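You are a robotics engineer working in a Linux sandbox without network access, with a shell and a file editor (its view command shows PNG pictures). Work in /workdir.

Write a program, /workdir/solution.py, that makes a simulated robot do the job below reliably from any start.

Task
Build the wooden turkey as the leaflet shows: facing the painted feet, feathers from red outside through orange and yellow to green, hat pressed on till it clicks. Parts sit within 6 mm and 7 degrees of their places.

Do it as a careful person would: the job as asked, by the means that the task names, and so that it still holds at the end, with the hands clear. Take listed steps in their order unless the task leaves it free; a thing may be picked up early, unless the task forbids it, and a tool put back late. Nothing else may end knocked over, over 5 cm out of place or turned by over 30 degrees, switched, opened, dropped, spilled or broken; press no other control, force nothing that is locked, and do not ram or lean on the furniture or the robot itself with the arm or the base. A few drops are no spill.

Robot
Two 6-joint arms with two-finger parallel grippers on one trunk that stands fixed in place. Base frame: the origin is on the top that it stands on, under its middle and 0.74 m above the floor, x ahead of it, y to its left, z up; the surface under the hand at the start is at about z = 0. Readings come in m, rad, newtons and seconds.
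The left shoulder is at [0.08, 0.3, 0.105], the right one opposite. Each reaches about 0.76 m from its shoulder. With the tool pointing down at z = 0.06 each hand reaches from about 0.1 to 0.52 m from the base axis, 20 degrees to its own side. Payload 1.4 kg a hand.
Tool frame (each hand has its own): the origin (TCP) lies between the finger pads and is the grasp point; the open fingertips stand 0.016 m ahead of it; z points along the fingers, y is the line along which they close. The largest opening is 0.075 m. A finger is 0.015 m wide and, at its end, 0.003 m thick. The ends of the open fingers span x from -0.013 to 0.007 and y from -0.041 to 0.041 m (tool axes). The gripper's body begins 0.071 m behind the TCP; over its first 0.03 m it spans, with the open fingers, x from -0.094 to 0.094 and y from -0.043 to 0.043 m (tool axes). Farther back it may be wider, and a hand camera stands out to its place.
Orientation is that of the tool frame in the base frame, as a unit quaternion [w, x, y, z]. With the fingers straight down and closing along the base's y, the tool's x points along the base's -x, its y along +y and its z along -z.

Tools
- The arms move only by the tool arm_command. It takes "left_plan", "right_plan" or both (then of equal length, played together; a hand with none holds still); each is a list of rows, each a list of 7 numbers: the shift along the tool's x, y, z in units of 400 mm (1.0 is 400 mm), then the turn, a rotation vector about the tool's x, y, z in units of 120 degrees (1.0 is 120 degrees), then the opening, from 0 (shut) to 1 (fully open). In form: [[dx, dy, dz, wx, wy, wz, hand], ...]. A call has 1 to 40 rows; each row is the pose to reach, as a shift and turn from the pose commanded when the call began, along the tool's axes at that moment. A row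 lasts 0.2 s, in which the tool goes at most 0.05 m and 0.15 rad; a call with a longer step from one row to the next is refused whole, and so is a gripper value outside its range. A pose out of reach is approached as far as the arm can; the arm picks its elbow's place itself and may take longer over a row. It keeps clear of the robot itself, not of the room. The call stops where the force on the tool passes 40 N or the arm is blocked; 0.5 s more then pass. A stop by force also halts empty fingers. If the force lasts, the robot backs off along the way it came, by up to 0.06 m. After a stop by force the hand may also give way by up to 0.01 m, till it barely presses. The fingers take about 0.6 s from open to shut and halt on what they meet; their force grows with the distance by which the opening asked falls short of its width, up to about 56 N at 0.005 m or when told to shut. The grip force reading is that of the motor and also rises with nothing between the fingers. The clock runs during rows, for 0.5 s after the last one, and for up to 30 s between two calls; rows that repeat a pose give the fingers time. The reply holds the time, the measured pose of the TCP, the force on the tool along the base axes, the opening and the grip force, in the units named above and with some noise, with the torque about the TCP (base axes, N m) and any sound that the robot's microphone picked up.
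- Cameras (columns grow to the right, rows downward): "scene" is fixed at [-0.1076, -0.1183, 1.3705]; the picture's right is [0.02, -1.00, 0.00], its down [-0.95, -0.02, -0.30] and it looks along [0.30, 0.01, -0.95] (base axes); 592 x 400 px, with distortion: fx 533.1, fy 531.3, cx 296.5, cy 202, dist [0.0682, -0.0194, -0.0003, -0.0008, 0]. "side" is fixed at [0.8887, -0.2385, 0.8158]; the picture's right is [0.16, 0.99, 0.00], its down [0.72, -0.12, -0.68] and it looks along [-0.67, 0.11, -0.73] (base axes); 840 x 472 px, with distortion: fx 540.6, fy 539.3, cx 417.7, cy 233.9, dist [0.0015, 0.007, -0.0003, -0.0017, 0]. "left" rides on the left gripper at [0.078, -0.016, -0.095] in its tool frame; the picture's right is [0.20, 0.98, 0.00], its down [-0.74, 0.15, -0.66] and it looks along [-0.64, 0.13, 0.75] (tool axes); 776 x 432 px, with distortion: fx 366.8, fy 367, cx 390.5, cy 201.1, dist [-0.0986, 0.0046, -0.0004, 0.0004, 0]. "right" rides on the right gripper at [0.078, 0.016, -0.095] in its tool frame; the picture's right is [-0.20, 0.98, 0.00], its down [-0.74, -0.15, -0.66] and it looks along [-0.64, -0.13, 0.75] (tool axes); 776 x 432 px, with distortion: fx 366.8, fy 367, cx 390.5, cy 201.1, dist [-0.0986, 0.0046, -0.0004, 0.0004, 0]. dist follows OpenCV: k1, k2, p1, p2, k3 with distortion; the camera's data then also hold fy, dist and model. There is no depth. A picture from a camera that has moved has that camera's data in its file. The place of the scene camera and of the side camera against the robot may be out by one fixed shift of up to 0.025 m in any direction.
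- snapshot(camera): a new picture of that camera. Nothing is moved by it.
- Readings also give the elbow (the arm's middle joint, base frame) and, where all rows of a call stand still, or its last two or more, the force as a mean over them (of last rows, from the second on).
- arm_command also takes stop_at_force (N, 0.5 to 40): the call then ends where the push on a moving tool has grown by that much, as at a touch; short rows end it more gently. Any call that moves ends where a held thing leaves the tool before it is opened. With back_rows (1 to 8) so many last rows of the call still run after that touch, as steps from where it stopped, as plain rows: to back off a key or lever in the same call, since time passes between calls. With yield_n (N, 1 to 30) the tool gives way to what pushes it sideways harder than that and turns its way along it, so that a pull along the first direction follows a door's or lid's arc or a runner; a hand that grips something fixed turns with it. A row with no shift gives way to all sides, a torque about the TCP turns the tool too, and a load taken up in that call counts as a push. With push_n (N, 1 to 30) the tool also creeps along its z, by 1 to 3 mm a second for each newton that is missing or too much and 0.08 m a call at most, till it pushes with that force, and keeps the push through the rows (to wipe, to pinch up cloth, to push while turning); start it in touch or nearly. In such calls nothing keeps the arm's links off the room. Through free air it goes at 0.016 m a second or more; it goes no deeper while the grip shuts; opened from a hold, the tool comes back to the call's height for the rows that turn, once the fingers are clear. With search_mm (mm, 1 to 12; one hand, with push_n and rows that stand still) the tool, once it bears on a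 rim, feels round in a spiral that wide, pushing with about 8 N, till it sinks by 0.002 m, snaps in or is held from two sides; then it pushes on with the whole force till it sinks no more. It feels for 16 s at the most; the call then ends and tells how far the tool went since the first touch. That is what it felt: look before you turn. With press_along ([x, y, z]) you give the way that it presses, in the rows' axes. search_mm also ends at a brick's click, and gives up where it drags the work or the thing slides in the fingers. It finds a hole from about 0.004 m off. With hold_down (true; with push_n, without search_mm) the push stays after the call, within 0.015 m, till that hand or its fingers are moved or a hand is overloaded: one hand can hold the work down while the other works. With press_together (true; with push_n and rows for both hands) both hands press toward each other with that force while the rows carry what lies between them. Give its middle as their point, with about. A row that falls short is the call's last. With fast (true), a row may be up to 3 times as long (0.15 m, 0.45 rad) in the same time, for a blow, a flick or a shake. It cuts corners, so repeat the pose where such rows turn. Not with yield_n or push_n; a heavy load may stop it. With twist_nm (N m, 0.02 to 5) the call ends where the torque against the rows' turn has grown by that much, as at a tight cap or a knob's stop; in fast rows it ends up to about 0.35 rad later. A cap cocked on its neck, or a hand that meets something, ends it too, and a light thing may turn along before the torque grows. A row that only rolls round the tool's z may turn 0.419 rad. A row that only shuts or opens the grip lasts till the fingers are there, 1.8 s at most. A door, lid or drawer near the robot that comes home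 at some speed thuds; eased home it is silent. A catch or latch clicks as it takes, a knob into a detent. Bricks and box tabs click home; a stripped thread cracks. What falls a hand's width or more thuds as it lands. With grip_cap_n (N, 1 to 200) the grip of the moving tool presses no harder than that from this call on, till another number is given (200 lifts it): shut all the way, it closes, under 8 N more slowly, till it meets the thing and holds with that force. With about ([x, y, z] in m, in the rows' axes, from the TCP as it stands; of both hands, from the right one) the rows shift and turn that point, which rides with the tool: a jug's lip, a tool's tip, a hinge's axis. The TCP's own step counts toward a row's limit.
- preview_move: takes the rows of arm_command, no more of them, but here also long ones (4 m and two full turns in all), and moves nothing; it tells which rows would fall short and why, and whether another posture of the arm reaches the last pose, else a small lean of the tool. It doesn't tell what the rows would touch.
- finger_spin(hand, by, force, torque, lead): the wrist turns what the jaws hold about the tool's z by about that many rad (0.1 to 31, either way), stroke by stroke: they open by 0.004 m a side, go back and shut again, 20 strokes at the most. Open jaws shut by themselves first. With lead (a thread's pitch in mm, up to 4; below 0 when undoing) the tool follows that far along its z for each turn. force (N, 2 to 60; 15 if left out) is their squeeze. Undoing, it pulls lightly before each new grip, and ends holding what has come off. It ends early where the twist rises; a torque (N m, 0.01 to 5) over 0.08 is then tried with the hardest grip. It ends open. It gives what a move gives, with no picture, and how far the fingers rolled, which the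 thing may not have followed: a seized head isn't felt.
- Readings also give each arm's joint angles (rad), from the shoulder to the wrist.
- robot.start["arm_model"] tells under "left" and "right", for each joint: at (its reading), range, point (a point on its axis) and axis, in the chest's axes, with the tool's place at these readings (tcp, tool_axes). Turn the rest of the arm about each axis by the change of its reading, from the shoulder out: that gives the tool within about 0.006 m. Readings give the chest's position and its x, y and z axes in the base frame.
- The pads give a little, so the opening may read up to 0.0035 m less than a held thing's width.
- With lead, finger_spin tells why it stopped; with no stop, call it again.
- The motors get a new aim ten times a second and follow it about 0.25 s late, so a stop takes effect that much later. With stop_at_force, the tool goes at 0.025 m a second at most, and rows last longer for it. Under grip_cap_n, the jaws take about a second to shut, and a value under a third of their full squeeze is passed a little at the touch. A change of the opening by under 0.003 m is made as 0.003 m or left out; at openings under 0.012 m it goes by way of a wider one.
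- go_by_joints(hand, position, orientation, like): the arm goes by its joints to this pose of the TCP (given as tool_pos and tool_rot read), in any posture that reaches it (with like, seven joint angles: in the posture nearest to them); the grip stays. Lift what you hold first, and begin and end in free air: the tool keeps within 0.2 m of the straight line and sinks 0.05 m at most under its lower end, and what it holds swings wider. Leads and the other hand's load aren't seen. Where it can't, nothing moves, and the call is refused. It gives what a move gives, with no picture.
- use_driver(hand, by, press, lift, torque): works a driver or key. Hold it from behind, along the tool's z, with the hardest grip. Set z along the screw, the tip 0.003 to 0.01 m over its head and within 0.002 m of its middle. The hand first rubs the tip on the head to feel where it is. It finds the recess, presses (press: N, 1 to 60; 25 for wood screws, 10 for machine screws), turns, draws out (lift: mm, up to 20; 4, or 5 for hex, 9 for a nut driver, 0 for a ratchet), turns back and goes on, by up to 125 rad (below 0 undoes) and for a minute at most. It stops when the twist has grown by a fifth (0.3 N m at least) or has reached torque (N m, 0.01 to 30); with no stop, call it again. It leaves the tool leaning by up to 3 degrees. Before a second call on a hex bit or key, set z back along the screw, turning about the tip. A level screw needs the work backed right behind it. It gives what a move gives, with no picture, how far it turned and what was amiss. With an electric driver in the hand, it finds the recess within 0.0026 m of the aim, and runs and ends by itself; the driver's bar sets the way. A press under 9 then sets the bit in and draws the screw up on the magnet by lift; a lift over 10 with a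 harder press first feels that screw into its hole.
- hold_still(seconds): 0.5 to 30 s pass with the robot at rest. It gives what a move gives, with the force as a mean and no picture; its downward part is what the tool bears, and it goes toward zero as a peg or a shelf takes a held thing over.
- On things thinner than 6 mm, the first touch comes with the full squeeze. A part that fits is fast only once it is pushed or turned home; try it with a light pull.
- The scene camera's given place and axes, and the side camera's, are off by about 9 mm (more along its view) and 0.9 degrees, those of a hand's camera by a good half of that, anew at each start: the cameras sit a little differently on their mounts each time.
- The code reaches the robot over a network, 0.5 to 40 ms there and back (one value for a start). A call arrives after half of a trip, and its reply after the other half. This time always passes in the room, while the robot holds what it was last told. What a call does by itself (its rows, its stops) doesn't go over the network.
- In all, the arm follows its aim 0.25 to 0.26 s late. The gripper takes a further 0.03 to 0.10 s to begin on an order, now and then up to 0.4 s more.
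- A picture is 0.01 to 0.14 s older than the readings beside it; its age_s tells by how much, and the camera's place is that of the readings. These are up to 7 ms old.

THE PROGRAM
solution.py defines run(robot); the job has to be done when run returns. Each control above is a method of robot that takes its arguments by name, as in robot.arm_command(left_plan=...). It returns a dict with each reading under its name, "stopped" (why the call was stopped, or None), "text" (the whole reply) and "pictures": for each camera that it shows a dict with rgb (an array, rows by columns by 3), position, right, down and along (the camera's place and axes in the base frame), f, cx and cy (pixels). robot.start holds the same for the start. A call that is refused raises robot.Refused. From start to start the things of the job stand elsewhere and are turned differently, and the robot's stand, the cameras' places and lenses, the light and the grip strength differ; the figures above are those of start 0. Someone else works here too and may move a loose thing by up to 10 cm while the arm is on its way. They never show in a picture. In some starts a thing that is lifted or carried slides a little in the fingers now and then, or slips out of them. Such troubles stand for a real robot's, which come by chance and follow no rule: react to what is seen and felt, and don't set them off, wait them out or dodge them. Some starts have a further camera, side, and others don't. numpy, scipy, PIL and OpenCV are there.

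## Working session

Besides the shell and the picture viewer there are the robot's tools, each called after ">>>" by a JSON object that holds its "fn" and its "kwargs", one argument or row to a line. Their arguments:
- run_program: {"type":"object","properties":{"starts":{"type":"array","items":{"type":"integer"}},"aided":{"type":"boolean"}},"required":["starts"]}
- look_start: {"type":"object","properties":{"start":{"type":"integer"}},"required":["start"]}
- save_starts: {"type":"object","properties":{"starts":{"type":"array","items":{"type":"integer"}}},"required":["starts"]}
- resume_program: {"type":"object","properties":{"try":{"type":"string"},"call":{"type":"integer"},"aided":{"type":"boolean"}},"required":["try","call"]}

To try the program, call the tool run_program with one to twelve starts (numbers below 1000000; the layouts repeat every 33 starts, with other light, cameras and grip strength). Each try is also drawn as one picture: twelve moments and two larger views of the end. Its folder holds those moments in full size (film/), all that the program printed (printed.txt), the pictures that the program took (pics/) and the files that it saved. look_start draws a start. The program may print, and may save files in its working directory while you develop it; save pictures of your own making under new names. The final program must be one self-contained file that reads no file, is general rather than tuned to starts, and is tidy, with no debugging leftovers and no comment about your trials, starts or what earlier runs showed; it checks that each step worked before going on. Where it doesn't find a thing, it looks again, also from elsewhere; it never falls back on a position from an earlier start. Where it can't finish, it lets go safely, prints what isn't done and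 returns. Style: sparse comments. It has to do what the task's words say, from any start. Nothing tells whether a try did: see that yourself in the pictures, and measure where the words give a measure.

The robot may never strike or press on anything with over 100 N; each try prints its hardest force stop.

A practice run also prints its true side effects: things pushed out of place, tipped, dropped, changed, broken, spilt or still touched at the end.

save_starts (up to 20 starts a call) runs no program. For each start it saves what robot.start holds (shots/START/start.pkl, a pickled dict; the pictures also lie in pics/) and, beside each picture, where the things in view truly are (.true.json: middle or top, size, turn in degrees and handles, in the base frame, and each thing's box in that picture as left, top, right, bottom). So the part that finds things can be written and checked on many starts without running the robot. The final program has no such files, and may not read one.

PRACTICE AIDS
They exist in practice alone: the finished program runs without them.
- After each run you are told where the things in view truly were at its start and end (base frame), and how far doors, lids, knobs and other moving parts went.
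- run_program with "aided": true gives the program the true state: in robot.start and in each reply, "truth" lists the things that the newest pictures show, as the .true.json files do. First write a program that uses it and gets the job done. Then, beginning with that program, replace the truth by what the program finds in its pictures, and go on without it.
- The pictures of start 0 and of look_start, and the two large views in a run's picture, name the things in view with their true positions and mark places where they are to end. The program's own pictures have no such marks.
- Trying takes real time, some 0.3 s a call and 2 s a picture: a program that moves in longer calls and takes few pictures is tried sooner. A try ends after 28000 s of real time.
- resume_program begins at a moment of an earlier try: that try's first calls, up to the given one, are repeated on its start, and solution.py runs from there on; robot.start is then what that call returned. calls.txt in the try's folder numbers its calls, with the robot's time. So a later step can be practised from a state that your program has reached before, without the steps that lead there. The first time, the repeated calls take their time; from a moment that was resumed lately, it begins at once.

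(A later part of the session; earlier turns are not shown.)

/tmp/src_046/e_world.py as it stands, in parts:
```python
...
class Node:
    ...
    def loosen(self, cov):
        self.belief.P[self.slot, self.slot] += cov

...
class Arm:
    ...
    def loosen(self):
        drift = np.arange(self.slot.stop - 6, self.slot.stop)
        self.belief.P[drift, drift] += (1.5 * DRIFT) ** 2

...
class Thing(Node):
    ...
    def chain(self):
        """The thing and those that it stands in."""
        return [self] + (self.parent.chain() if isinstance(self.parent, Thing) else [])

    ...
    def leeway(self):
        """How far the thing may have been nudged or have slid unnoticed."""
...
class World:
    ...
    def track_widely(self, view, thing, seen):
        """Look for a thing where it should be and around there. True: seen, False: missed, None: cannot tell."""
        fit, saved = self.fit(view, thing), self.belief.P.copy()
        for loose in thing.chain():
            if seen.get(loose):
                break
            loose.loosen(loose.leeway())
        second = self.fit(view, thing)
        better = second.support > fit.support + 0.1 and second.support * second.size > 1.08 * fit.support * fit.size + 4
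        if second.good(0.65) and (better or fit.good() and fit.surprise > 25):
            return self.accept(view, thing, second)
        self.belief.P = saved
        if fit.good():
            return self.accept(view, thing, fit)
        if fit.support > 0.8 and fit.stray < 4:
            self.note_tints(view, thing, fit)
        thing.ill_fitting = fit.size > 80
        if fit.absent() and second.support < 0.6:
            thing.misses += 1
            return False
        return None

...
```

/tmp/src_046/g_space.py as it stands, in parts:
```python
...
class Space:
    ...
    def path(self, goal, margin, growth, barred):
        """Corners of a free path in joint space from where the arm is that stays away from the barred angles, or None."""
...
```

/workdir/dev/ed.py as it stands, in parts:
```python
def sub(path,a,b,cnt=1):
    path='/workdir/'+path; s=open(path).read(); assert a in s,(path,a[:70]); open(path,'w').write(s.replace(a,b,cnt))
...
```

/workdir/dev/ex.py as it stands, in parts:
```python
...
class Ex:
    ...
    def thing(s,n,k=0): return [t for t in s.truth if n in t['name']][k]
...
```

View /tmp/m.jpg

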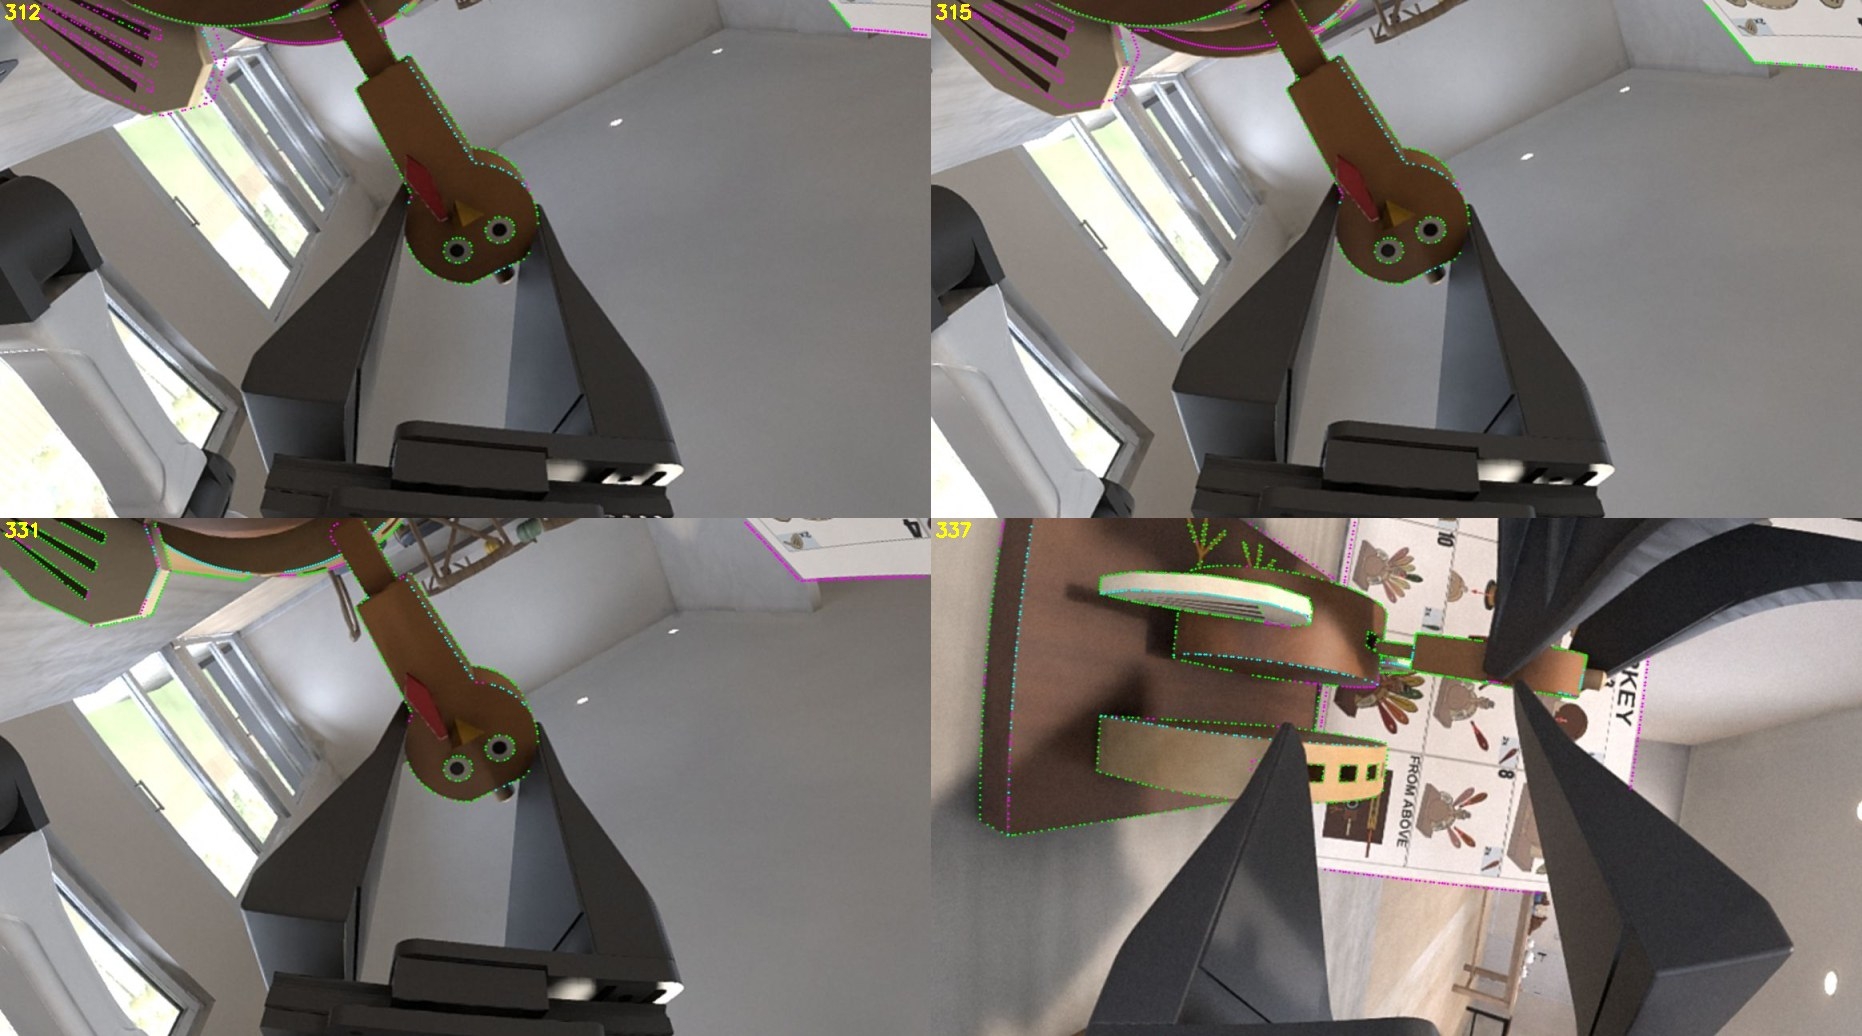

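```bash
cd /workdir; python3 - <<'E'
import sys; sys.path.insert(0,'dev')
from ed import *
sub('src/e_world.py','''        for loose in thing.chain():
            if seen.get(loose):
                break
            loose.loosen(loose.leeway())
''','''        steady = [holder for other in seen if seen[other] for holder in other.chain()]
        for loose in thing.chain():
            if loose is thing or loose not in steady:
                loose.loosen(loose.leeway())
''')
E
grep -v "fingers [lr]" runs/046_start112/log.txt | grep -B75 -A12 "red does not go in" | cut -c1-170 | sed -n '1,90p'
```

```text
    tip call 424 [1.5 2.8 2.2] rot [ 0.2 -0.2  0.3] sd [1.1 1.1 0.5] F [0.3, 1.4, 1.7]
    tip call 426 [1.1 1.1 1.4] rot [ 0.1 -0.2  0.2] sd [1.1 1.1 0.5] F [0.8, 0.8, 0.0]
  look 427 left red+(98/98,187,s1,x0) [14 seen]
    tip call 427 [-2.5  1.6  2.1] rot [ 0.   0.2 -0.3] sd [0.1 0.2 0.2] F [0.8, 0.8, 0.0]
    tip call 429 [0.8 3.  0.9] rot [ 0.5 -0.2  0.2] sd [0.4 0.5 0.3] F [0.2, 0.3, 1.4]
    tip call 431 [-0.4  1.6  2.2] rot [ 0.1 -0.2  0.1] sd [0.5 0.5 0.3] F [-0.4, 1.4, 0.5]
  look 432 left red+(98/98,187,s1,x0) [14 seen]
    tip call 432 [0.1 0.5 2.5] rot [-0.  -0.2 -0. ] sd [0.1 0.2 0.2] F [-0.4, 1.4, 0.5]
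    tip call 434 [-2.6 -2.5  0.4] rot [-0.4  0.3 -0.3] sd [0.6 0.6 0.3] F [-0.1, 4.1, 4.2]
    tip call 438 [-2.7 -2.2  0.5] rot [-0.4  0.5  0.2] sd [0.7 0.7 0.4] F [-0.8, 3.3, 1.0]
    tip call 442 [-3.1 -1.5 -0.2] rot [-0.2  0.6  0.1] sd [0.9 0.9 0.4] F [-0.6, 5.0, 0.5]
  look 445 left red+(99/98,187,s4,x0) [14 seen]
    tip call 445 [-0.3 -0.9  8.4] rot [-0.1  0.3 -0.2] sd [0.3 0.6 0.7] F [-0.5, -0.8, -2.4]
 > helper_view call 445
    tip call 451 [-3.9 -1.   4.2] rot [-0.3  0.6  0. ] sd [0.7 0.9 0.8] F [-0.7, 0.8, 1.9]
    tip call 453 [-2.  -0.5  3.4] rot [-0.1  0.3  0.3] sd [0.8 0.9 0.8] F [-0.1, 0.4, 1.0]
  look 454 left red+(98/98,188,s1,x0) [14 seen]
  look 455 right red+(97/97,148,s1,x4) [12 seen]
    tip call 455 [-2.6 -0.3  4.3] rot [0.1 0.4 0.3] sd [0.2 0.2 0.2] F [-0.1, 0.4, 1.0]
    tip call 457 [-1.6 -0.4  3.3] rot [-0.2  0.3  0. ] sd [0.5 0.5 0.3] F [0.2, 0.5, 1.3]
  look 458 left red+(99/99,187,s1,x0) [14 seen]
  look 459 right wing+(59/53,34,s0,x1)(59/53,34,s0,x1)(20/20,180,s6,x21) red+(99/99,148,s1,x1) [12 seen]
    tip call 459 [-1.8 -0.1  3.4] rot [-0.2  0.3 -0.2] sd [0.2 0.2 0.2] F [0.2, 0.5, 1.3]
    tip call 461 [2.5 0.6 1.4] rot [ 0.  -0.4  0.3] sd [0.4 0.4 0.2] F [0.6, 0.4, 0.2]
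  look 462 left red+(98/98,187,s1,x0) [14 seen]
  look 463 right red+(95/95,147,s0,x2) [12 seen]
    tip call 463 [2.3 0.8 1.4] rot [ 0.1 -0.3  0.4] sd [0.1 0.1 0.1] F [0.6, 0.4, 0.2]
    tip call 465 [-0.4  0.7  1.7] rot [0.1 0.1 0.2] sd [0.4 0.4 0.2] F [-1.0, 0.9, 0.9]
  look 466 left stand+(54/1,75,s1,x1)(69/16,75,s0,x3)(100/100,75,s10,x0) tail+(46/43,131,s1,x12)(95/94,127,s1,x0)(95/94,127,s3,x0) wing+(21/14,65,s1,x3)(73/72,63,s0,x0)(7
  look 467 right red+(92/92,141,s1,x25)(93/93,147,s0,x6)(93/93,147,s22,x0) [12 seen]
    tip call 467 [ 1.  -1.9  2.7] rot [-0.2  0.   0.2] sd [0.1 0.1 0.1] F [-1.0, 0.9, 0.9]
    tip call 469 [-0.   0.2  3.3] rot [-0.2 -0.1  0. ] sd [0.4 0.5 0.3] F [-0.4, 0.5, 1.9]
  look 470 left red+(98/98,187,s1,x0) [14 seen]
  look 471 right red+(98/98,147,s0,x1) [12 seen]
    tip call 471 [-1.2  2.7  2.2] rot [ 0.2  0.  -0. ] sd [0.1 0.1 0.1] F [-0.4, 0.5, 1.9]
    tip call 473 [0.6 3.4 0.3] rot [ 0.6 -0.1  0.2] sd [0.3 0.4 0.2] F [0.3, 0.3, 0.5]
    tip call 475 [-1.1  2.7  2. ] rot [ 0.3 -0.1 -0.2] sd [0.5 0.5 0.3] F [-0.1, 0.3, 0.1]
  look 476 left red+(98/98,187,s1,x0) [14 seen]
  look 477 right red+(97/97,147,s0,x3) [12 seen]
    tip call 477 [-0.   0.5  2.8] rot [ 0.  -0.2 -0.2] sd [0.1 0.1 0.1] F [-0.1, 0.3, 0.1]
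    tip call 479 [-0.1  0.7  0.9] rot [ 0.1 -0.2 -0.1] sd [0.4 0.4 0.2] F [-0.7, 5.5, 5.4]
    tip call 483 [-0.8  0.5  0.7] rot [0.  0.1 0.1] sd [0.6 0.7 0.3] F [-0.9, 7.1, 1.6]
    tip call 487 [-3.4 -2.8  0.1] rot [-0.5  0.7 -0.1] sd [1.  0.9 0.5] F [-1.6, 3.9, 1.3]
  look 490 left red+(99/98,187,s4,x0) [14 seen]
  look 491 right wing+(61/58,26,s0,x1)(61/58,26,s0,x1)(19/19,167,s6,x21) red+(97/97,150,s1,x2) [12 seen]
    tip call 491 [-1.2 -1.   8.2] rot [ 0.1  0.2 -0.3] sd [0.3 0.2 0.2] F [-0.1, 0.2, -1.5]
    tip call 493 [-2.5  1.1  3.5] rot [ 0.   0.2 -0.2] sd [0.7 0.7 0.4] F [-0.4, -0.1, 0.8]
  look 494 left red+(99/99,188,s1,x0) [14 seen]
  look 495 right red+(97/96,148,s1,x2) [12 seen]
    tip call 495 [-3.5  1.   4.2] rot [-0.   0.3 -0.1] sd [0.2 0.2 0.2] F [-0.4, -0.1, 0.8]
    tip call 497 [-1.7  1.3  3.6] rot [-0.2  0.3  0.1] sd [0.5 0.4 0.3] F [0.1, 0.4, 0.4]
  look 498 left red+(99/99,188,s1,x0) [14 seen]
  look 499 right red+(96/96,148,s0,x0) [12 seen]
    tip call 499 [-1.9  1.6  3.8] rot [-0.1  0.3  0.1] sd [0.2 0.1 0.1] F [0.1, 0.4, 0.4]
    tip call 501 [1.6 2.2 0.9] rot [ 0.3 -0.1  0.5] sd [0.4 0.3 0.2] F [0.1, 2.1, 2.5]
  look 502 left wing+(60/59,61,s0,x0)(60/59,61,s0,x0)(60/59,61,s4,x0) red+(98/98,188,s1,x0) [14 seen]
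  look 503 right red+(97/97,146,s0,x0) [12 seen]
    tip call 503 [1.8 2.6 0.7] rot [ 0.3 -0.2  0.3] sd [0.1 0.1 0.1] F [0.1, 2.1, 2.5]
    tip call 505 [2.  2.5 0.2] rot [ 0.3 -0.2  0.2] sd [0.3 0.3 0.2] F [-0.2, 7.0, 4.6]
    tip call 509 [-1.7  1.  -0.5] rot [-0.1  0.3  0. ] sd [0.6 0.6 0.3] F [-1.1, 5.5, 0.6]
    tip call 513 [-4.5 -1.1 -0.6] rot [-0.3  0.6 -0.2] sd [0.8 0.8 0.4] F [-2.9, 2.9, -0.5]
  look 516 left red+(98/98,188,s4,x0) [14 seen]
  look 517 right wing?(54/49,20,s0,x0)(54/49,20,s0,x0)(15/14,147,s7,x16) red+(98/98,152,s1,x1) [11 seen]
    tip call 517 [-2.6 -0.3  8.8] rot [ 0.1  0.6 -0.2] sd [0.3 0.2 0.2] F [-0.4, -0.8, -1.2]
    tip call 519 [-1.7 -3.4  3.7] rot [-0.5  0.3 -0.1] sd [0.7 0.7 0.4] F [-0.6, 1.1, 1.0]
  look 520 left red+(99/98,188,s1,x0) [14 seen]
  look 521 right red+(90/88,150,s1,x12) [12 seen]
    tip call 521 [-3.  -3.6  4.6] rot [-0.4  0.5  0.1] sd [0.2 0.2 0.2] F [-0.6, 1.1, 1.0]
    tip call 523 [-2.4 -2.   2.7] rot [-0.2  0.3  0. ] sd [0.3 0.3 0.2] F [1.3, 0.1, 0.8]
  look 524 left red+(98/98,188,s1,x0) [14 seen]
  look 525 right red+(93/93,147,s0,x1) [12 seen]
    tip call 525 [-2.  -2.   2.6] rot [-0.2  0.2 -0. ] sd [0.2 0.1 0.2] F [1.3, 0.1, 0.8]
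    tip call 527 [-1.2 -2.4  0.4] rot [-0.2  0.1  0.1] sd [0.4 0.4 0.2] F [0.0, 6.8, 4.2]
    tip call 531 [-3.2 -4.   0.5] rot [-0.5  0.5 -0.2] sd [0.6 0.6 0.3] F [-1.4, 4.5, 1.0]
    tip call 535 [-3.3 -3.6  0.1] rot [-0.4  0.6  0. ] sd [0.8 0.8 0.4] F [-1.6, 5.9, 3.0]
!!! MISHAP call 535 the red does not go in
 > recover call 535 []
 > measure_in_hand call 537 
  look 542 right red+(93/93,104,s18,x0) [2 seen]
  look 543 left red+(98/98,189,s4,x3) [1 seen]
=== step 7 red call 543 t=703.4 real 821
 > seat call 543 red left at [-0.1  2.5 99.7] z[  0.  -3. -10.] w33 open63 cost1.3
  look 548 left red+(98/98,188,s1,x1) [14 seen]
    tip call 548 [-0.5  3.3 13.1] rot [ 0.3  0.1 -0. ] sd [0.2 0.3 0.3] F [-0.3, 0.2, 0.8]
    tip call 550 [ 0.5 -0.2  2.5] rot [-0.2 -0.3  0.1] sd [0.8 0.8 0.4] F [0.4, 0.0, 1.3]
  look 551 left red+(98/98,189,s1,x0) [14 seen]
    tip call 551 [0.4 0.3 2.5] rot [-0.1 -0.2  0.2] sd [0.2 0.2 0.2] F [0.4, 0.0, 1.3]
    tip call 553 [-0.4 -0.1 -3.7] rot [ 0.  -0.1 -0.1] sd [0.6 0.6 0.4] F [0.7, 0.9, 2.0]
```

>>> {"fn": "run_program", "kwargs": {
  "starts": [110,117,118,120,122,123,124,126,127,128]
}}

```text
start 110: the program ran to its end; ended at 999 s after 860 calls; force stops 0; side effects: none; picture: runs/047_start110/film.png
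truly, at the start (base frame, m): turkey stand middle [0.356, -0.204, 0.013], turned -8.0 degrees; tail block middle [0.433, -0.41, 0.069], turned -85.0 degrees; turkey body middle [0.537, -0.427, 0.053], turned -114.0 degrees; turkey wing middle [0.283, -0.409, 0.032], turned 95.0 degrees; turkey wing middle [0.293, -0.518, 0.032], turned -85.0 degrees; turkey head middle [0.164, -0.408, 0.009], turned -119.0 degrees; red feather middle [0.273, 0.166, 0.076], turned -109.0 degrees; orange feather middle [0.384, 0.214, 0.076], turned -109.0 degrees; yellow feather middle [0.332, 0.061, 0.076], turned -109.0 degrees; green feather middle [0.29, 0.212, 0.076], turned -109.0 degrees; yellow feather middle [0.367, 0.163, 0.076], turned -109.0 degrees; orange feather middle [0.256, 0.115, 0.076], turned -109.0 degrees; red feather middle [0.35, 0.112, 0.076], turned -109.0 degrees; turkey hat middle [0.49, 0.156, 0.015], turned 25.0 degrees; feather holder middle [0.313, 0.153, 0.011], turned -109.0 degrees; parts holder middle [0.362, -0.457, 0.013], turned -85.0 degrees
truly, at the end (base frame, m): turkey stand middle [0.356, -0.204, 0.013], turned -8.0 degrees; tail block middle [0.363, -0.159, 0.069], turned -8.0 degrees; turkey body middle [0.354, -0.219, 0.065], turned 172.0 degrees; turkey wing middle [0.414, -0.227, 0.079], turned -8.0 degrees; turkey wing middle [0.295, -0.209, 0.079], turned 172.0 degrees; turkey head middle [0.353, -0.224, 0.148], turned -9.0 degrees; red feather middle [0.45, -0.171, 0.137], turned 172.0 degrees; orange feather middle [0.426, -0.169, 0.158], turned 172.0 degrees; yellow feather middle [0.329, -0.155, 0.172], turned 172.0 degrees; green feather middle [0.366, -0.16, 0.177], turned 172.0 degrees; yellow feather middle [0.397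, -0.164, 0.172], turned 172.0 degrees; orange feather middle [0.3, -0.149, 0.158], turned 172.0 degrees; red feather middle [0.276, -0.146, 0.137], turned 172.0 degrees; turkey hat middle [0.354, -0.219, 0.205], turned -43.0 degrees; feather holder middle [0.313, 0.153, 0.011], turned -109.0 degrees
The turkey is built.

start 117: the program ran to its end; ended at 857 s after 810 calls; force stops 0; side effects: none; picture: runs/047_start117/film.png
truly, at the start (base frame, m): turkey stand middle [0.241, -0.042, 0.013], turned 4.0 degrees; tail block middle [0.383, -0.301, 0.069], turned -88.0 degrees; turkey body middle [0.451, -0.117, 0.053], turned 159.0 degrees; turkey wing middle [0.232, -0.293, 0.032], turned 92.0 degrees; turkey wing middle [0.237, -0.402, 0.032], turned -88.0 degrees; turkey head middle [0.506, -0.547, 0.009], turned -61.0 degrees; red feather middle [0.343, 0.208, 0.076], turned -109.0 degrees; orange feather middle [0.458, 0.256, 0.076], turned -109.0 degrees; yellow feather middle [0.401, 0.102, 0.076], turned -109.0 degrees; green feather middle [0.361, 0.259, 0.076], turned -109.0 degrees; yellow feather middle [0.437, 0.204, 0.076], turned -109.0 degrees; orange feather middle [0.325, 0.157, 0.076], turned -109.0 degrees; red feather middle [0.419, 0.153, 0.076], turned -109.0 degrees; turkey hat middle [0.211, 0.234, 0.015], turned -164.0 degrees; parts holder middle [0.309, -0.344, 0.013], turned -88.0 degrees; feather holder middle [0.383, 0.194, 0.011], turned -109.0 degrees
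truly, at the end (base frame, m): turkey stand middle [0.241, -0.042, 0.013], turned 4.0 degrees; tail block middle [0.238, 0.003, 0.069], turned 4.0 degrees; turkey body middle [0.243, -0.057, 0.065], turned -175.0 degrees; turkey wing middle [0.181, -0.062, 0.08], turned -175.0 degrees; turkey wing middle [0.303, -0.052, 0.079], turned 5.0 degrees; turkey head middle [0.243, -0.062, 0.148], turned 4.0 degrees; red feather middle [0.15, -0.004, 0.137], turned 4.0 degrees; orange feather middle [0.301, 0.009, 0.158], turned -176.0 degrees; yellow feather middle [0.272, 0.008, 0.172], turned -176.0 degrees; green feather middle [0.238, 0.005, 0.177], turned -176.0 degrees; yellow feather middle [0.203, 0.003, 0.172], turned -176.0 degrees; orange feather middle [0.174, -0.003, 0.158], turned -176.0 degrees; red feather middle [0.326, 0.009, 0.137], turned 4.0 degrees; turkey hat middle [0.243, -0.057, 0.205], turned -144.0 degrees; parts holder middle [0.309, -0.344, 0.013], turned -88.0 degrees; feather holder middle [0.383, 0.195, 0.011], turned -110.0 degrees
The turkey is built.

start 118: the program ran to its end; ended at 910 s after 749 calls; force stops 0; side effects: none; picture: runs/047_start118/film.png
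truly, at the start (base frame, m): turkey stand middle [0.179, 0.024, 0.013], turned 112.0 degrees; tail block middle [0.446, -0.23, 0.069], turned -90.0 degrees; turkey body middle [0.496, -0.056, 0.053], turned 19.0 degrees; turkey wing middle [0.295, -0.215, 0.032], turned 90.0 degrees; turkey wing middle [0.295, -0.324, 0.032], turned -90.0 degrees; turkey head middle [0.625, -0.24, 0.009], turned 31.0 degrees; red feather middle [0.351, 0.283, 0.076], turned -64.0 degrees; orange feather middle [0.396, 0.396, 0.076], turned -64.0 degrees; yellow feather middle [0.468, 0.25, 0.076], turned -64.0 degrees; green feather middle [0.327, 0.332, 0.076], turned -64.0 degrees; yellow feather middle [0.42, 0.347, 0.076], turned -64.0 degrees; orange feather middle [0.375, 0.235, 0.076], turned -64.0 degrees; red feather middle [0.444, 0.299, 0.076], turned -64.0 degrees; turkey hat middle [0.331, 0.515, 0.015], turned 97.0 degrees; parts holder middle [0.37, -0.27, 0.013], turned -90.0 degrees; feather holder middle [0.389, 0.302, 0.011], turned -64.0 degrees
truly, at the end (base frame, m): turkey stand middle [0.179, 0.025, 0.013], turned 112.0 degrees; tail block middle [0.137, 0.008, 0.069], turned -68.0 degrees; turkey body middle [0.193, 0.03, 0.065], turned 113.0 degrees; turkey wing middle [0.17, 0.086, 0.079], turned 113.0 degrees; turkey wing middle [0.215, -0.025, 0.079], turned -67.0 degrees; turkey head middle [0.198, 0.033, 0.148], turned 113.0 degrees; red feather middle [0.171, -0.074, 0.137], turned 112.0 degrees; orange feather middle [0.397, 0.39, 0.076], turned -64.0 degrees; yellow feather middle [0.468, 0.25, 0.076], turned -64.0 degrees; green feather middle [0.327, 0.332, 0.076], turned -64.0 degrees; yellow feather middle [0.42, 0.347, 0.076], turned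 -64.0 degrees; orange feather middle [0.375, 0.235, 0.076], turned -64.0 degrees; red feather middle [0.387, 0.111, 0.003], turned -65.0 degrees; turkey hat middle [0.195, 0.032, 0.205], turned 15.0 degrees; parts holder middle [0.37, -0.27, 0.013], turned -90.0 degrees; feather holder middle [0.389, 0.302, 0.011], turned -64.0 degrees
hat: the left arm was stopped: stopped in row 7 (left hand): the held thing left the tool; the commanded pose is now the measured one
red: the right arm is held up
red: the right arm is held up
red: the right arm is held up
red: the right arm is held up
red: the right arm is held up
red: the right arm is held up
red: the right arm is held up
red: the right arm is held up
red: the right arm is held up
red: the right arm is held up
red: the right arm is held up
red: the right arm is held up
red: the right arm is held up
red: the right arm is held up
red: the right arm is held up
red: the right arm is held up
red: the right arm is held up
Not done: red, orange, orange, yellow, yellow, green

start 120: the program ran to its end; ended at 968 s after 912 calls; force stops 0; side effects: none; picture: runs/047_start120/film.png
truly, at the start (base frame, m): turkey stand middle [0.287, -0.127, 0.013], turned -83.0 degrees; tail block middle [0.446, -0.44, 0.069], turned -89.0 degrees; turkey body middle [0.2, -0.541, 0.053], turned 77.0 degrees; turkey wing middle [0.296, -0.428, 0.032], turned 91.0 degrees; turkey wing middle [0.298, -0.537, 0.032], turned -89.0 degrees; turkey head middle [0.173, -0.28, 0.009], turned 91.0 degrees; red feather middle [0.3, 0.17, 0.076], turned -104.0 degrees; orange feather middle [0.407, 0.227, 0.076], turned -104.0 degrees; yellow feather middle [0.368, 0.07, 0.076], turned -104.0 degrees; green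 feather middle [0.315, 0.222, 0.076], turned -104.0 degrees; yellow feather middle [0.394, 0.174, 0.076], turned -104.0 degrees; orange feather middle [0.287, 0.117, 0.076], turned -104.0 degrees; red feather middle [0.381, 0.122, 0.076], turned -104.0 degrees; turkey hat middle [0.097, 0.0, 0.015], turned 127.0 degrees; feather holder middle [0.341, 0.16, 0.011], turned -104.0 degrees; parts holder middle [0.372, -0.481, 0.013], turned -89.0 degrees
truly, at the end (base frame, m): turkey stand middle [0.287, -0.127, 0.013], turned -83.0 degrees; tail block middle [0.332, -0.121, 0.069], turned 97.0 degrees; turkey body middle [0.272, -0.128, 0.065], turned -83.0 degrees; turkey wing middle [0.264, -0.068, 0.079], turned 97.0 degrees; turkey wing middle [0.278, -0.188, 0.079], turned -83.0 degrees; turkey head middle [0.266, -0.129, 0.148], turned -83.0 degrees; red feather middle [0.319, -0.034, 0.137], turned -83.0 degrees; orange feather middle [0.338, -0.185, 0.158], turned 97.0 degrees; yellow feather middle [0.335, -0.156, 0.172], turned -83.0 degrees; green feather middle [0.332, -0.121, 0.177], turned -85.0 degrees; yellow feather middle [0.325, -0.087, 0.172], turned -83.0 degrees; orange feather middle [0.323, -0.058, 0.158], turned -83.0 degrees; red feather middle [0.343, -0.209, 0.137], turned 97.0 degrees; turkey hat middle [0.271, -0.129, 0.205], turned -62.0 degrees; feather holder middle [0.342, 0.16, 0.011], turned -104.0 degrees
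The turkey is built.

start 122: the program ran to its end; ended at 915 s after 789 calls; force stops 0; side effects: none; picture: runs/047_start122/film.png
truly, at the start (base frame, m): turkey stand middle [0.319, -0.166, 0.013], turned 166.0 degrees; tail block middle [0.444, -0.527, 0.069], turned -107.0 degrees; turkey body middle [0.365, -0.706, 0.054], turned 71.0 degrees; turkey wing middle [0.305, -0.468, 0.032], turned 73.0 degrees; turkey wing middle [0.272, -0.572, 0.032], turned -107.0 degrees; turkey head middle [0.169, -0.559, 0.009], turned -113.0 degrees; red feather middle [0.317, 0.059, 0.076], turned -52.0 degrees; orange feather middle [0.339, 0.178, 0.076], turned -52.0 degrees; yellow feather middle [0.438, 0.05, 0.076], turned -52.0 degrees; green feather middle [0.284, 0.101, 0.076], turned -52.0 degrees; yellow feather middle [0.372, 0.135, 0.076], turned -52.0 degrees; orange feather middle [0.35, 0.016, 0.076], turned -52.0 degrees; red feather middle [0.405, 0.092, 0.076], turned -52.0 degrees; turkey hat middle [0.134, -0.36, 0.015], turned 98.0 degrees; turkey leaflet middle [0.621, -0.263, 0.133], turned -90.0 degrees; feather holder middle [0.351, 0.085, 0.011], turned -52.0 degrees
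truly, at the end (base frame, m): turkey stand middle [0.319, -0.166, 0.013], turned 166.0 degrees; tail block middle [0.308, -0.209, 0.069], turned -13.0 degrees; turkey body middle [0.323, -0.151, 0.065], turned 167.0 degrees; turkey wing middle [0.264, -0.137, 0.079], turned 167.0 degrees; turkey wing middle [0.381, -0.165, 0.079], turned -13.0 degrees; turkey head middle [0.324, -0.146, 0.148], turned 166.0 degrees; red feather middle [0.394, -0.23, 0.137], turned 167.0 degrees; orange feather middle [0.246, -0.194, 0.158], turned 167.0 degrees; yellow feather middle [0.342, -0.218, 0.172], turned 167.0 degrees; green feather middle [0.309, -0.208, 0.177], turned 167.0 degrees; yellow feather middle [0.275, -0.199, 0.172], turned 167.0 degrees; orange feather middle [0.37, -0.225, 0.158], turned 167.0 degrees; red feather middle [0.222, -0.189, 0.137], turned 167.0 degrees; turkey hat middle [0.323, -0.151, 0.205], turned -90.0 degrees; feather holder middle [0.351, 0.085, 0.011], turned -52.0 degrees
hat: the hat is not as it was thought to be
The turkey is built.

start 123: the program ran to its end; ended at 760 s after 680 calls; force stops 0; side effects: none; picture: runs/047_start123/film.png
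truly, at the start (base frame, m): turkey stand middle [0.306, -0.242, 0.013], turned -90.0 degrees; tail block middle [0.392, -0.464, 0.069], turned -91.0 degrees; turkey body middle [0.161, -0.518, 0.053], turned 75.0 degrees; turkey wing middle [0.243, -0.447, 0.032], turned 89.0 degrees; turkey wing middle [0.241, -0.556, 0.032], turned -91.0 degrees; turkey head middle [0.495, -0.515, 0.009], turned -164.0 degrees; red feather middle [0.207, 0.065, 0.076], turned -83.0 degrees; orange feather middle [0.286, 0.156, 0.076], turned -83.0 degrees; yellow feather middle [0.306, -0.005, 0.076], turned -83.0 degrees; green feather middle [0.2, 0.119, 0.076], turned -83.0 degrees; yellow feather middle [0.293, 0.103, 0.076], turned -83.0 degrees; orange feather middle [0.213, 0.011, 0.076], turned -83.0 degrees; red feather middle [0.299, 0.049, 0.076], turned -83.0 degrees; turkey hat middle [0.125, -0.091, 0.015], turned 48.0 degrees; turkey leaflet middle [0.579, -0.17, 0.133], turned -82.0 degrees; parts holder middle [0.317, -0.503, 0.013], turned -91.0 degrees
truly, at the end (base frame, m): turkey stand middle [0.306, -0.242, 0.013], turned -90.0 degrees; tail block middle [0.351, -0.241, 0.069], turned 91.0 degrees; turkey body middle [0.291, -0.242, 0.065], turned -90.0 degrees; turkey wing middle [0.291, -0.181, 0.079], turned 90.0 degrees; turkey wing middle [0.291, -0.302, 0.079], turned -90.0 degrees; turkey head middle [0.286, -0.242, 0.148], turned -90.0 degrees; red feather middle [0.352, -0.33, 0.137], turned -89.0 degrees; orange feather middle [0.348, -0.178, 0.158], turned -89.0 degrees; yellow feather middle [0.351, -0.207, 0.172], turned -89.0 degrees; green feather middle [0.349, -0.242, 0.177], turned -90.0 degrees; yellow feather middle [0.351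, -0.276, 0.172], turned -89.0 degrees; orange feather middle [0.349, -0.305, 0.158], turned -89.0 degrees; red feather middle [0.35, -0.153, 0.137], turned -89.0 degrees; turkey hat middle [0.291, -0.242, 0.205], turned -73.0 degrees; feather holder middle [0.249, 0.07, 0.011], turned -83.0 degrees
The turkey is built.

start 124: the program ran to its end; ended at 911 s after 724 calls; force stops 0; side effects: none; picture: runs/047_start124/film.png
truly, at the start (base frame, m): turkey stand middle [0.409, 0.22, 0.013], turned 179.0 degrees; tail block middle [0.46, -0.031, 0.069], turned -79.0 degrees; turkey body middle [0.166, 0.206, 0.053], turned 124.0 degrees; turkey wing middle [0.31, -0.046, 0.032], turned 101.0 degrees; turkey wing middle [0.332, -0.153, 0.032], turned -79.0 degrees; turkey head middle [0.213, -0.13, 0.009], turned -112.0 degrees; red feather middle [0.225, 0.54, 0.076], turned -83.0 degrees; orange feather middle [0.305, 0.631, 0.076], turned -83.0 degrees; yellow feather middle [0.324, 0.47, 0.076], turned -83.0 degrees; green feather middle [0.219, 0.593, 0.076], turned -83.0 degrees; yellow feather middle [0.311, 0.577, 0.076], turned -83.0 degrees; orange feather middle [0.231, 0.486, 0.076], turned -83.0 degrees; red feather middle [0.317, 0.523, 0.076], turned -83.0 degrees; turkey hat middle [0.46, 0.397, 0.015], turned 5.0 degrees; parts holder middle [0.395, -0.085, 0.013], turned -79.0 degrees; turkey leaflet middle [0.676, 0.244, 0.133], turned -90.0 degrees
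truly, at the end (base frame, m): turkey stand middle [0.41, 0.219, 0.013], turned 179.0 degrees; tail block middle [0.409, 0.174, 0.069], turned -1.0 degrees; turkey body middle [0.41, 0.234, 0.065], turned 179.0 degrees; turkey wing middle [0.35, 0.235, 0.079], turned 179.0 degrees; turkey wing middle [0.471, 0.233, 0.079], turned -1.0 degrees; turkey head middle [0.41, 0.239, 0.148], turned 179.0 degrees; red feather middle [0.497, 0.175, 0.137], turned 179.0 degrees; orange feather middle [0.345, 0.175, 0.158], turned 179.0 degrees; yellow feather middle [0.443, 0.173, 0.172], turned 179.0 degrees; green feather middle [0.409, 0.174, 0.177], turned 179.0 degrees; yellow feather middle [0.374, 0.175, 0.172], turned 179.0 degrees; orange feather middle [0.473, 0.172, 0.158], turned 179.0 degrees; red feather middle [0.321, 0.176, 0.137], turned 179.0 degrees; turkey hat middle [0.41, 0.234, 0.205], turned 51.0 degrees; parts holder middle [0.395, -0.085, 0.013], turned -79.0 degrees
wing: the wing is not as it was thought to be
The turkey is built.

start 126: the program ran to its end; ended at 969 s after 812 calls; force stops 0; side effects: none; picture: runs/047_start126/film.png
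truly, at the start (base frame, m): turkey stand middle [0.33, -0.217, 0.013], turned 170.0 degrees; tail block middle [0.419, -0.42, 0.069], turned -82.0 degrees; turkey body middle [0.507, -0.587, 0.053], turned 6.0 degrees; turkey wing middle [0.269, -0.427, 0.032], turned 98.0 degrees; turkey wing middle [0.284, -0.535, 0.032], turned -82.0 degrees; turkey head middle [0.059, -0.613, 0.009], turned -159.0 degrees; red feather middle [0.25, 0.066, 0.076], turned -55.0 degrees; orange feather middle [0.278, 0.184, 0.076], turned -55.0 degrees; yellow feather middle [0.37, 0.051, 0.076], turned -55.0 degrees; green feather middle [0.219, 0.111, 0.076], turned -55.0 degrees; yellow feather middle [0.308, 0.14, 0.076], turned -55.0 degrees; orange feather middle [0.281, 0.022, 0.076], turned -55.0 degrees; red feather middle [0.339, 0.096, 0.076], turned -55.0 degrees; turkey hat middle [0.165, -0.281, 0.015], turned -51.0 degrees; parts holder middle [0.351, -0.47, 0.013], turned -82.0 degrees; feather holder middle [0.285, 0.09, 0.011], turned -55.0 degrees
truly, at the end (base frame, m): turkey stand middle [0.33, -0.217, 0.013], turned 170.0 degrees; tail block middle [0.323, -0.261, 0.069], turned -10.0 degrees; turkey body middle [0.333, -0.202, 0.065], turned -10.0 degrees; turkey wing middle [0.273, -0.192, 0.079], turned 170.0 degrees; turkey wing middle [0.392, -0.211, 0.079], turned -10.0 degrees; turkey head middle [0.334, -0.195, 0.148], turned 170.0 degrees; red feather middle [0.236, -0.246, 0.137], turned -10.0 degrees; orange feather middle [0.26, -0.249, 0.158], turned 170.0 degrees; yellow feather middle [0.288, -0.258, 0.172], turned -10.0 degrees; green feather middle [0.322, -0.261, 0.177], turned 170.0 degrees; yellow feather middle [0.357, -0.268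, 0.172], turned 170.0 degrees; orange feather middle [0.385, -0.272, 0.158], turned 170.0 degrees; red feather middle [0.409, -0.275, 0.137], turned 170.0 degrees; turkey hat middle [0.333, -0.197, 0.205], turned -116.0 degrees; feather holder middle [0.285, 0.09, 0.011], turned -55.0 degrees
The turkey is built.

start 127: the program ran to its end; ended at 1178 s after 945 calls; force stops 0; side effects: none; picture: runs/047_start127/film.png
truly, at the start (base frame, m): turkey stand middle [0.325, -0.18, 0.013], turned -178.0 degrees; tail block middle [0.461, -0.475, 0.069], turned -95.0 degrees; turkey body middle [0.166, -0.481, 0.053], turned -47.0 degrees; turkey wing middle [0.313, -0.448, 0.032], turned 85.0 degrees; turkey wing middle [0.304, -0.557, 0.032], turned -95.0 degrees; turkey head middle [0.203, -0.627, 0.009], turned -94.0 degrees; red feather middle [0.245, 0.137, 0.076], turned -94.0 degrees; orange feather middle [0.34, 0.212, 0.076], turned -94.0 degrees; yellow feather middle [0.329, 0.051, 0.076], turned -94.0 degrees; green feather middle [0.248, 0.191, 0.076], turned -94.0 degrees; yellow feather middle [0.336, 0.158, 0.076], turned -94.0 degrees; orange feather middle [0.241, 0.084, 0.076], turned -94.0 degrees; red feather middle [0.333, 0.105, 0.076], turned -94.0 degrees; turkey hat middle [0.48, 0.095, 0.015], turned 80.0 degrees; turkey leaflet middle [0.614, -0.257, 0.133], turned -89.0 degrees; feather holder middle [0.287, 0.135, 0.011], turned -94.0 degrees
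truly, at the end (base frame, m): turkey stand middle [0.325, -0.18, 0.013], turned -178.0 degrees; tail block middle [0.326, -0.225, 0.069], turned 2.0 degrees; turkey body middle [0.324, -0.165, 0.065], turned 2.0 degrees; turkey wing middle [0.264, -0.167, 0.079], turned -178.0 degrees; turkey wing middle [0.385, -0.164, 0.079], turned 2.0 degrees; turkey head middle [0.324, -0.16, 0.148], turned -178.0 degrees; red feather middle [0.414, -0.222, 0.137], turned -178.0 degrees; orange feather middle [0.262, -0.225, 0.158], turned -178.0 degrees; yellow feather middle [0.361, -0.224, 0.172], turned -178.0 degrees; green feather middle [0.323, -0.225, 0.177], turned -178.0 degrees; yellow feather middle [0.291, -0.226, 0.172], turned -178.0 degrees; orange feather middle [0.39, -0.222, 0.158], turned -178.0 degrees; red feather middle [0.238, -0.227, 0.137], turned -178.0 degrees; turkey hat middle [0.324, -0.165, 0.205], turned 6.0 degrees; feather holder middle [0.287, 0.135, 0.011], turned -94.0 degrees
wing: the wing or its place has shifted
wing: the wing or its place has shifted
wing: the wing or its place has shifted
wing: the wing or its place has shifted
wing: the wing or its place has shifted
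wing: the wing or its place has shifted
wing: the wing or its place has shifted
wing: the wing or its place has shifted
hat: the hat or its place has shifted
The turkey is built.

start 128: the program ran to its end; ended at 760 s after 707 calls; force stops 0; side effects: none; picture: runs/047_start128/film.png
truly, at the start (base frame, m): turkey stand middle [0.324, 0.271, 0.013], turned 88.0 degrees; tail block middle [0.395, 0.02, 0.069], turned -90.0 degrees; turkey body middle [0.338, -0.193, 0.053], turned -66.0 degrees; turkey wing middle [0.245, 0.035, 0.032], turned 90.0 degrees; turkey wing middle [0.245, -0.075, 0.032], turned -90.0 degrees; turkey head middle [0.019, 0.131, 0.009], turned 12.0 degrees; red feather middle [0.245, 0.574, 0.076], turned -94.0 degrees; orange feather middle [0.341, 0.648, 0.076], turned -94.0 degrees; yellow feather middle [0.329, 0.486, 0.076], turned -94.0 degrees; green feather middle [0.249, 0.627, 0.076], turned -94.0 degrees; yellow feather middle [0.337, 0.594, 0.076], turned -94.0 degrees; orange feather middle [0.242, 0.52, 0.076], turned -94.0 degrees; red feather middle [0.333, 0.54, 0.076], turned -94.0 degrees; turkey hat middle [0.424, 0.59, 0.015], turned -34.0 degrees; turkey leaflet middle [0.615, 0.306, 0.133], turned -89.0 degrees; parts holder middle [0.32, -0.02, 0.013], turned -90.0 degrees
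truly, at the end (base frame, m): turkey stand middle [0.324, 0.271, 0.013], turned 88.0 degrees; tail block middle [0.279, 0.273, 0.069], turned -92.0 degrees; turkey body middle [0.339, 0.271, 0.065], turned -92.0 degrees; turkey wing middle [0.337, 0.21, 0.079], turned -92.0 degrees; turkey wing middle [0.341, 0.331, 0.079], turned 88.0 degrees; turkey head middle [0.344, 0.271, 0.148], turned 88.0 degrees; red feather middle [0.273, 0.186, 0.137], turned -92.0 degrees; orange feather middle [0.28, 0.337, 0.158], turned -92.0 degrees; yellow feather middle [0.276, 0.239, 0.172], turned -92.0 degrees; green feather middle [0.277, 0.274, 0.177], turned -92.0 degrees; yellow feather middle [0.28, 0.308, 0.172], turned -92.0 degrees; orange feather middle [0.274, 0.21, 0.158], turned -92.0 degrees; red feather middle [0.281, 0.362, 0.137], turned -92.0 degrees; turkey hat middle [0.339, 0.271, 0.205], turned -135.0 degrees; parts holder middle [0.32, -0.02, 0.013], turned -90.0 degrees
The turkey is built.
```

```bash
cd /workdir; grep -v "fingers [lr]" runs/047_start118/log.txt | grep -B14 -A26 -m1 "is held up" | cut -c1-230; grep -v "fingers [lr]" runs/047_start118/log.txt | tail -32 | head -20 | cut -c1-200
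```

```text
 > confirm call 567 []
 > confirm call 567 []
 > confirm call 567 []
 > pick call 567 red [435.8 307.9  76. ] left at [ 0.   3.  99.2] z[ 0. -5. -9.] w33 open49 cost0.6 [2365.9   13.5    0.3    0.6]
  look 574 left  [6 seen]
  look 577 left  [7 seen]
  look 580 left  [6 seen]
  look 583 left  [6 seen]
  look 586 left  [6 seen]
    shortfall call 590 -0.3 F [-0.7, 1.1, -1.8]
    shortfall call 590 -0.3 F [-0.7, 1.1, -1.8]
  look 591 left red+(99/99,209,s3,x1) [5 seen]
 > hand_over call 591 red to right at [ 0.  0. 20.] z[7. 0. 7.] w6 open26 cost0.0 site [ 412.2 -106.6  178.9]
 > retrace call 597 
!!! MISHAP call 600 the right arm is held up
 > recover call 600 [('rack', 1, True)]
 > measure_in_hand call 600 
 > retrace call 604 
!!! MISHAP in recover call 607 the right arm is held up
 > recover call 607 [('rack', np.int64(1), True), ('wing', np.int64(1), True), ('head', np.int64(1), True), ('hat', np.int64(1), True), ('green', np.int64(1), True), ('orange', np.int64(1), True)]
 > measure_in_hand call 607 
 > retrace call 609 
!!! MISHAP in recover call 612 the right arm is held up
 > recover call 612 [('rack', np.int64(1), True), ('quiver', np.int64(1), True), ('body', np.int64(1), True), ('wing', np.int64(2), True), ('wing', np.int64(1), True), ('head', np.int64(2), True), ('hat', np.int64(2), True), ('gre
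 > measure_in_hand call 612 
 > retrace call 614 
!!! MISHAP in recover call 617 the right arm is held up
 > recover call 617 [('rack', np.int64(1), True), ('quiver', np.int64(2), True), ('body', np.int64(1), True), ('wing', np.int64(3), True), ('wing', np.int64(1), True), ('head', np.int64(3), True), ('hat', np.int64(3), True), ('gre
 > measure_in_hand call 617 
 > retrace call 619 
!!! MISHAP in recover call 622 the right arm is held up
 > recover call 622 [('rack', np.int64(1), True), ('quiver', np.int64(2), True), ('body', np.int64(1), True), ('wing', np.int64(3), True), ('wing', np.int64(1), True), ('head', np.int64(4), True), ('hat', np.int64(4), True), ('gre
 > measure_in_hand call 622 
 > retrace call 624 
!!! MISHAP in recover call 627 the right arm is held up
 > recover call 627 [('rack', np.int64(1), True), ('quiver', np.int64(2), True), ('body', np.int64(1), True), ('wing', np.int64(4), True), ('wing', np.int64(1), True), ('head', np.int64(5), True), ('hat', np.int64(5), True), ('gre
 > measure_in_hand call 627 
 > retrace call 629 
!!! MISHAP in recover call 632 the right arm is held up
 > recover call 632 [('rack', np.int64(1), True), ('quiver', np.int64(3), True), ('body', np.int64(1), True), ('wing', np.int64(5), True), ('wing', np.int64(1), True), ('head', np.int64(6), True), ('hat', np.int64(6), True), ('gre
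 > measure_in_hand call 632 
 > retrace call 713 
!!! MISHAP in recover call 716 the right arm is held up
 > recover call 716 [('tail', np.int64(1), True), ('body', np.int64(2), True), ('wing', np.int64(4), True), ('wing', np.int64(1), True), ('head', np.int64(4), True), ('hat', np.int64(4), True), ('gree
 > measure_in_hand call 716 
  look 719 right red+(93/93,92,s13,x1) [7 seen]
  look 720 left red+(99/99,209,s1,x1) [4 seen]
  look 721 left red+(99/99,209,s1,x0) [4 seen]
  look 722 right red+(93/93,89,s0,x0) [7 seen]
 > overview call 722 
  look 725 scene  [14 seen]
  look 726 side red+(100/100,34,s0,x2) [13 seen]
 > confirm call 726 ['tail', 'body', 'wing', 'wing', 'head', 'hat', 'red']
  look 729 right rack?(0/0,16,s0,x0)(0/0,16,s0,x0) [10 seen]
  look 732 right  [14 seen]
 > finish call 732 
 > set_down call 732 
  look 747 left yellow?(23/12,26,s0,x0)(23/12,26,s0,x0)(26/17,22,s3,x4) [2 seen]
  FOUND red in left at [378.8 118.9   2.9] z [0.9 0.4 0. ] in None was None
END tail 0.5mm 0.3deg
END body 0.1mm 0.3deg
```

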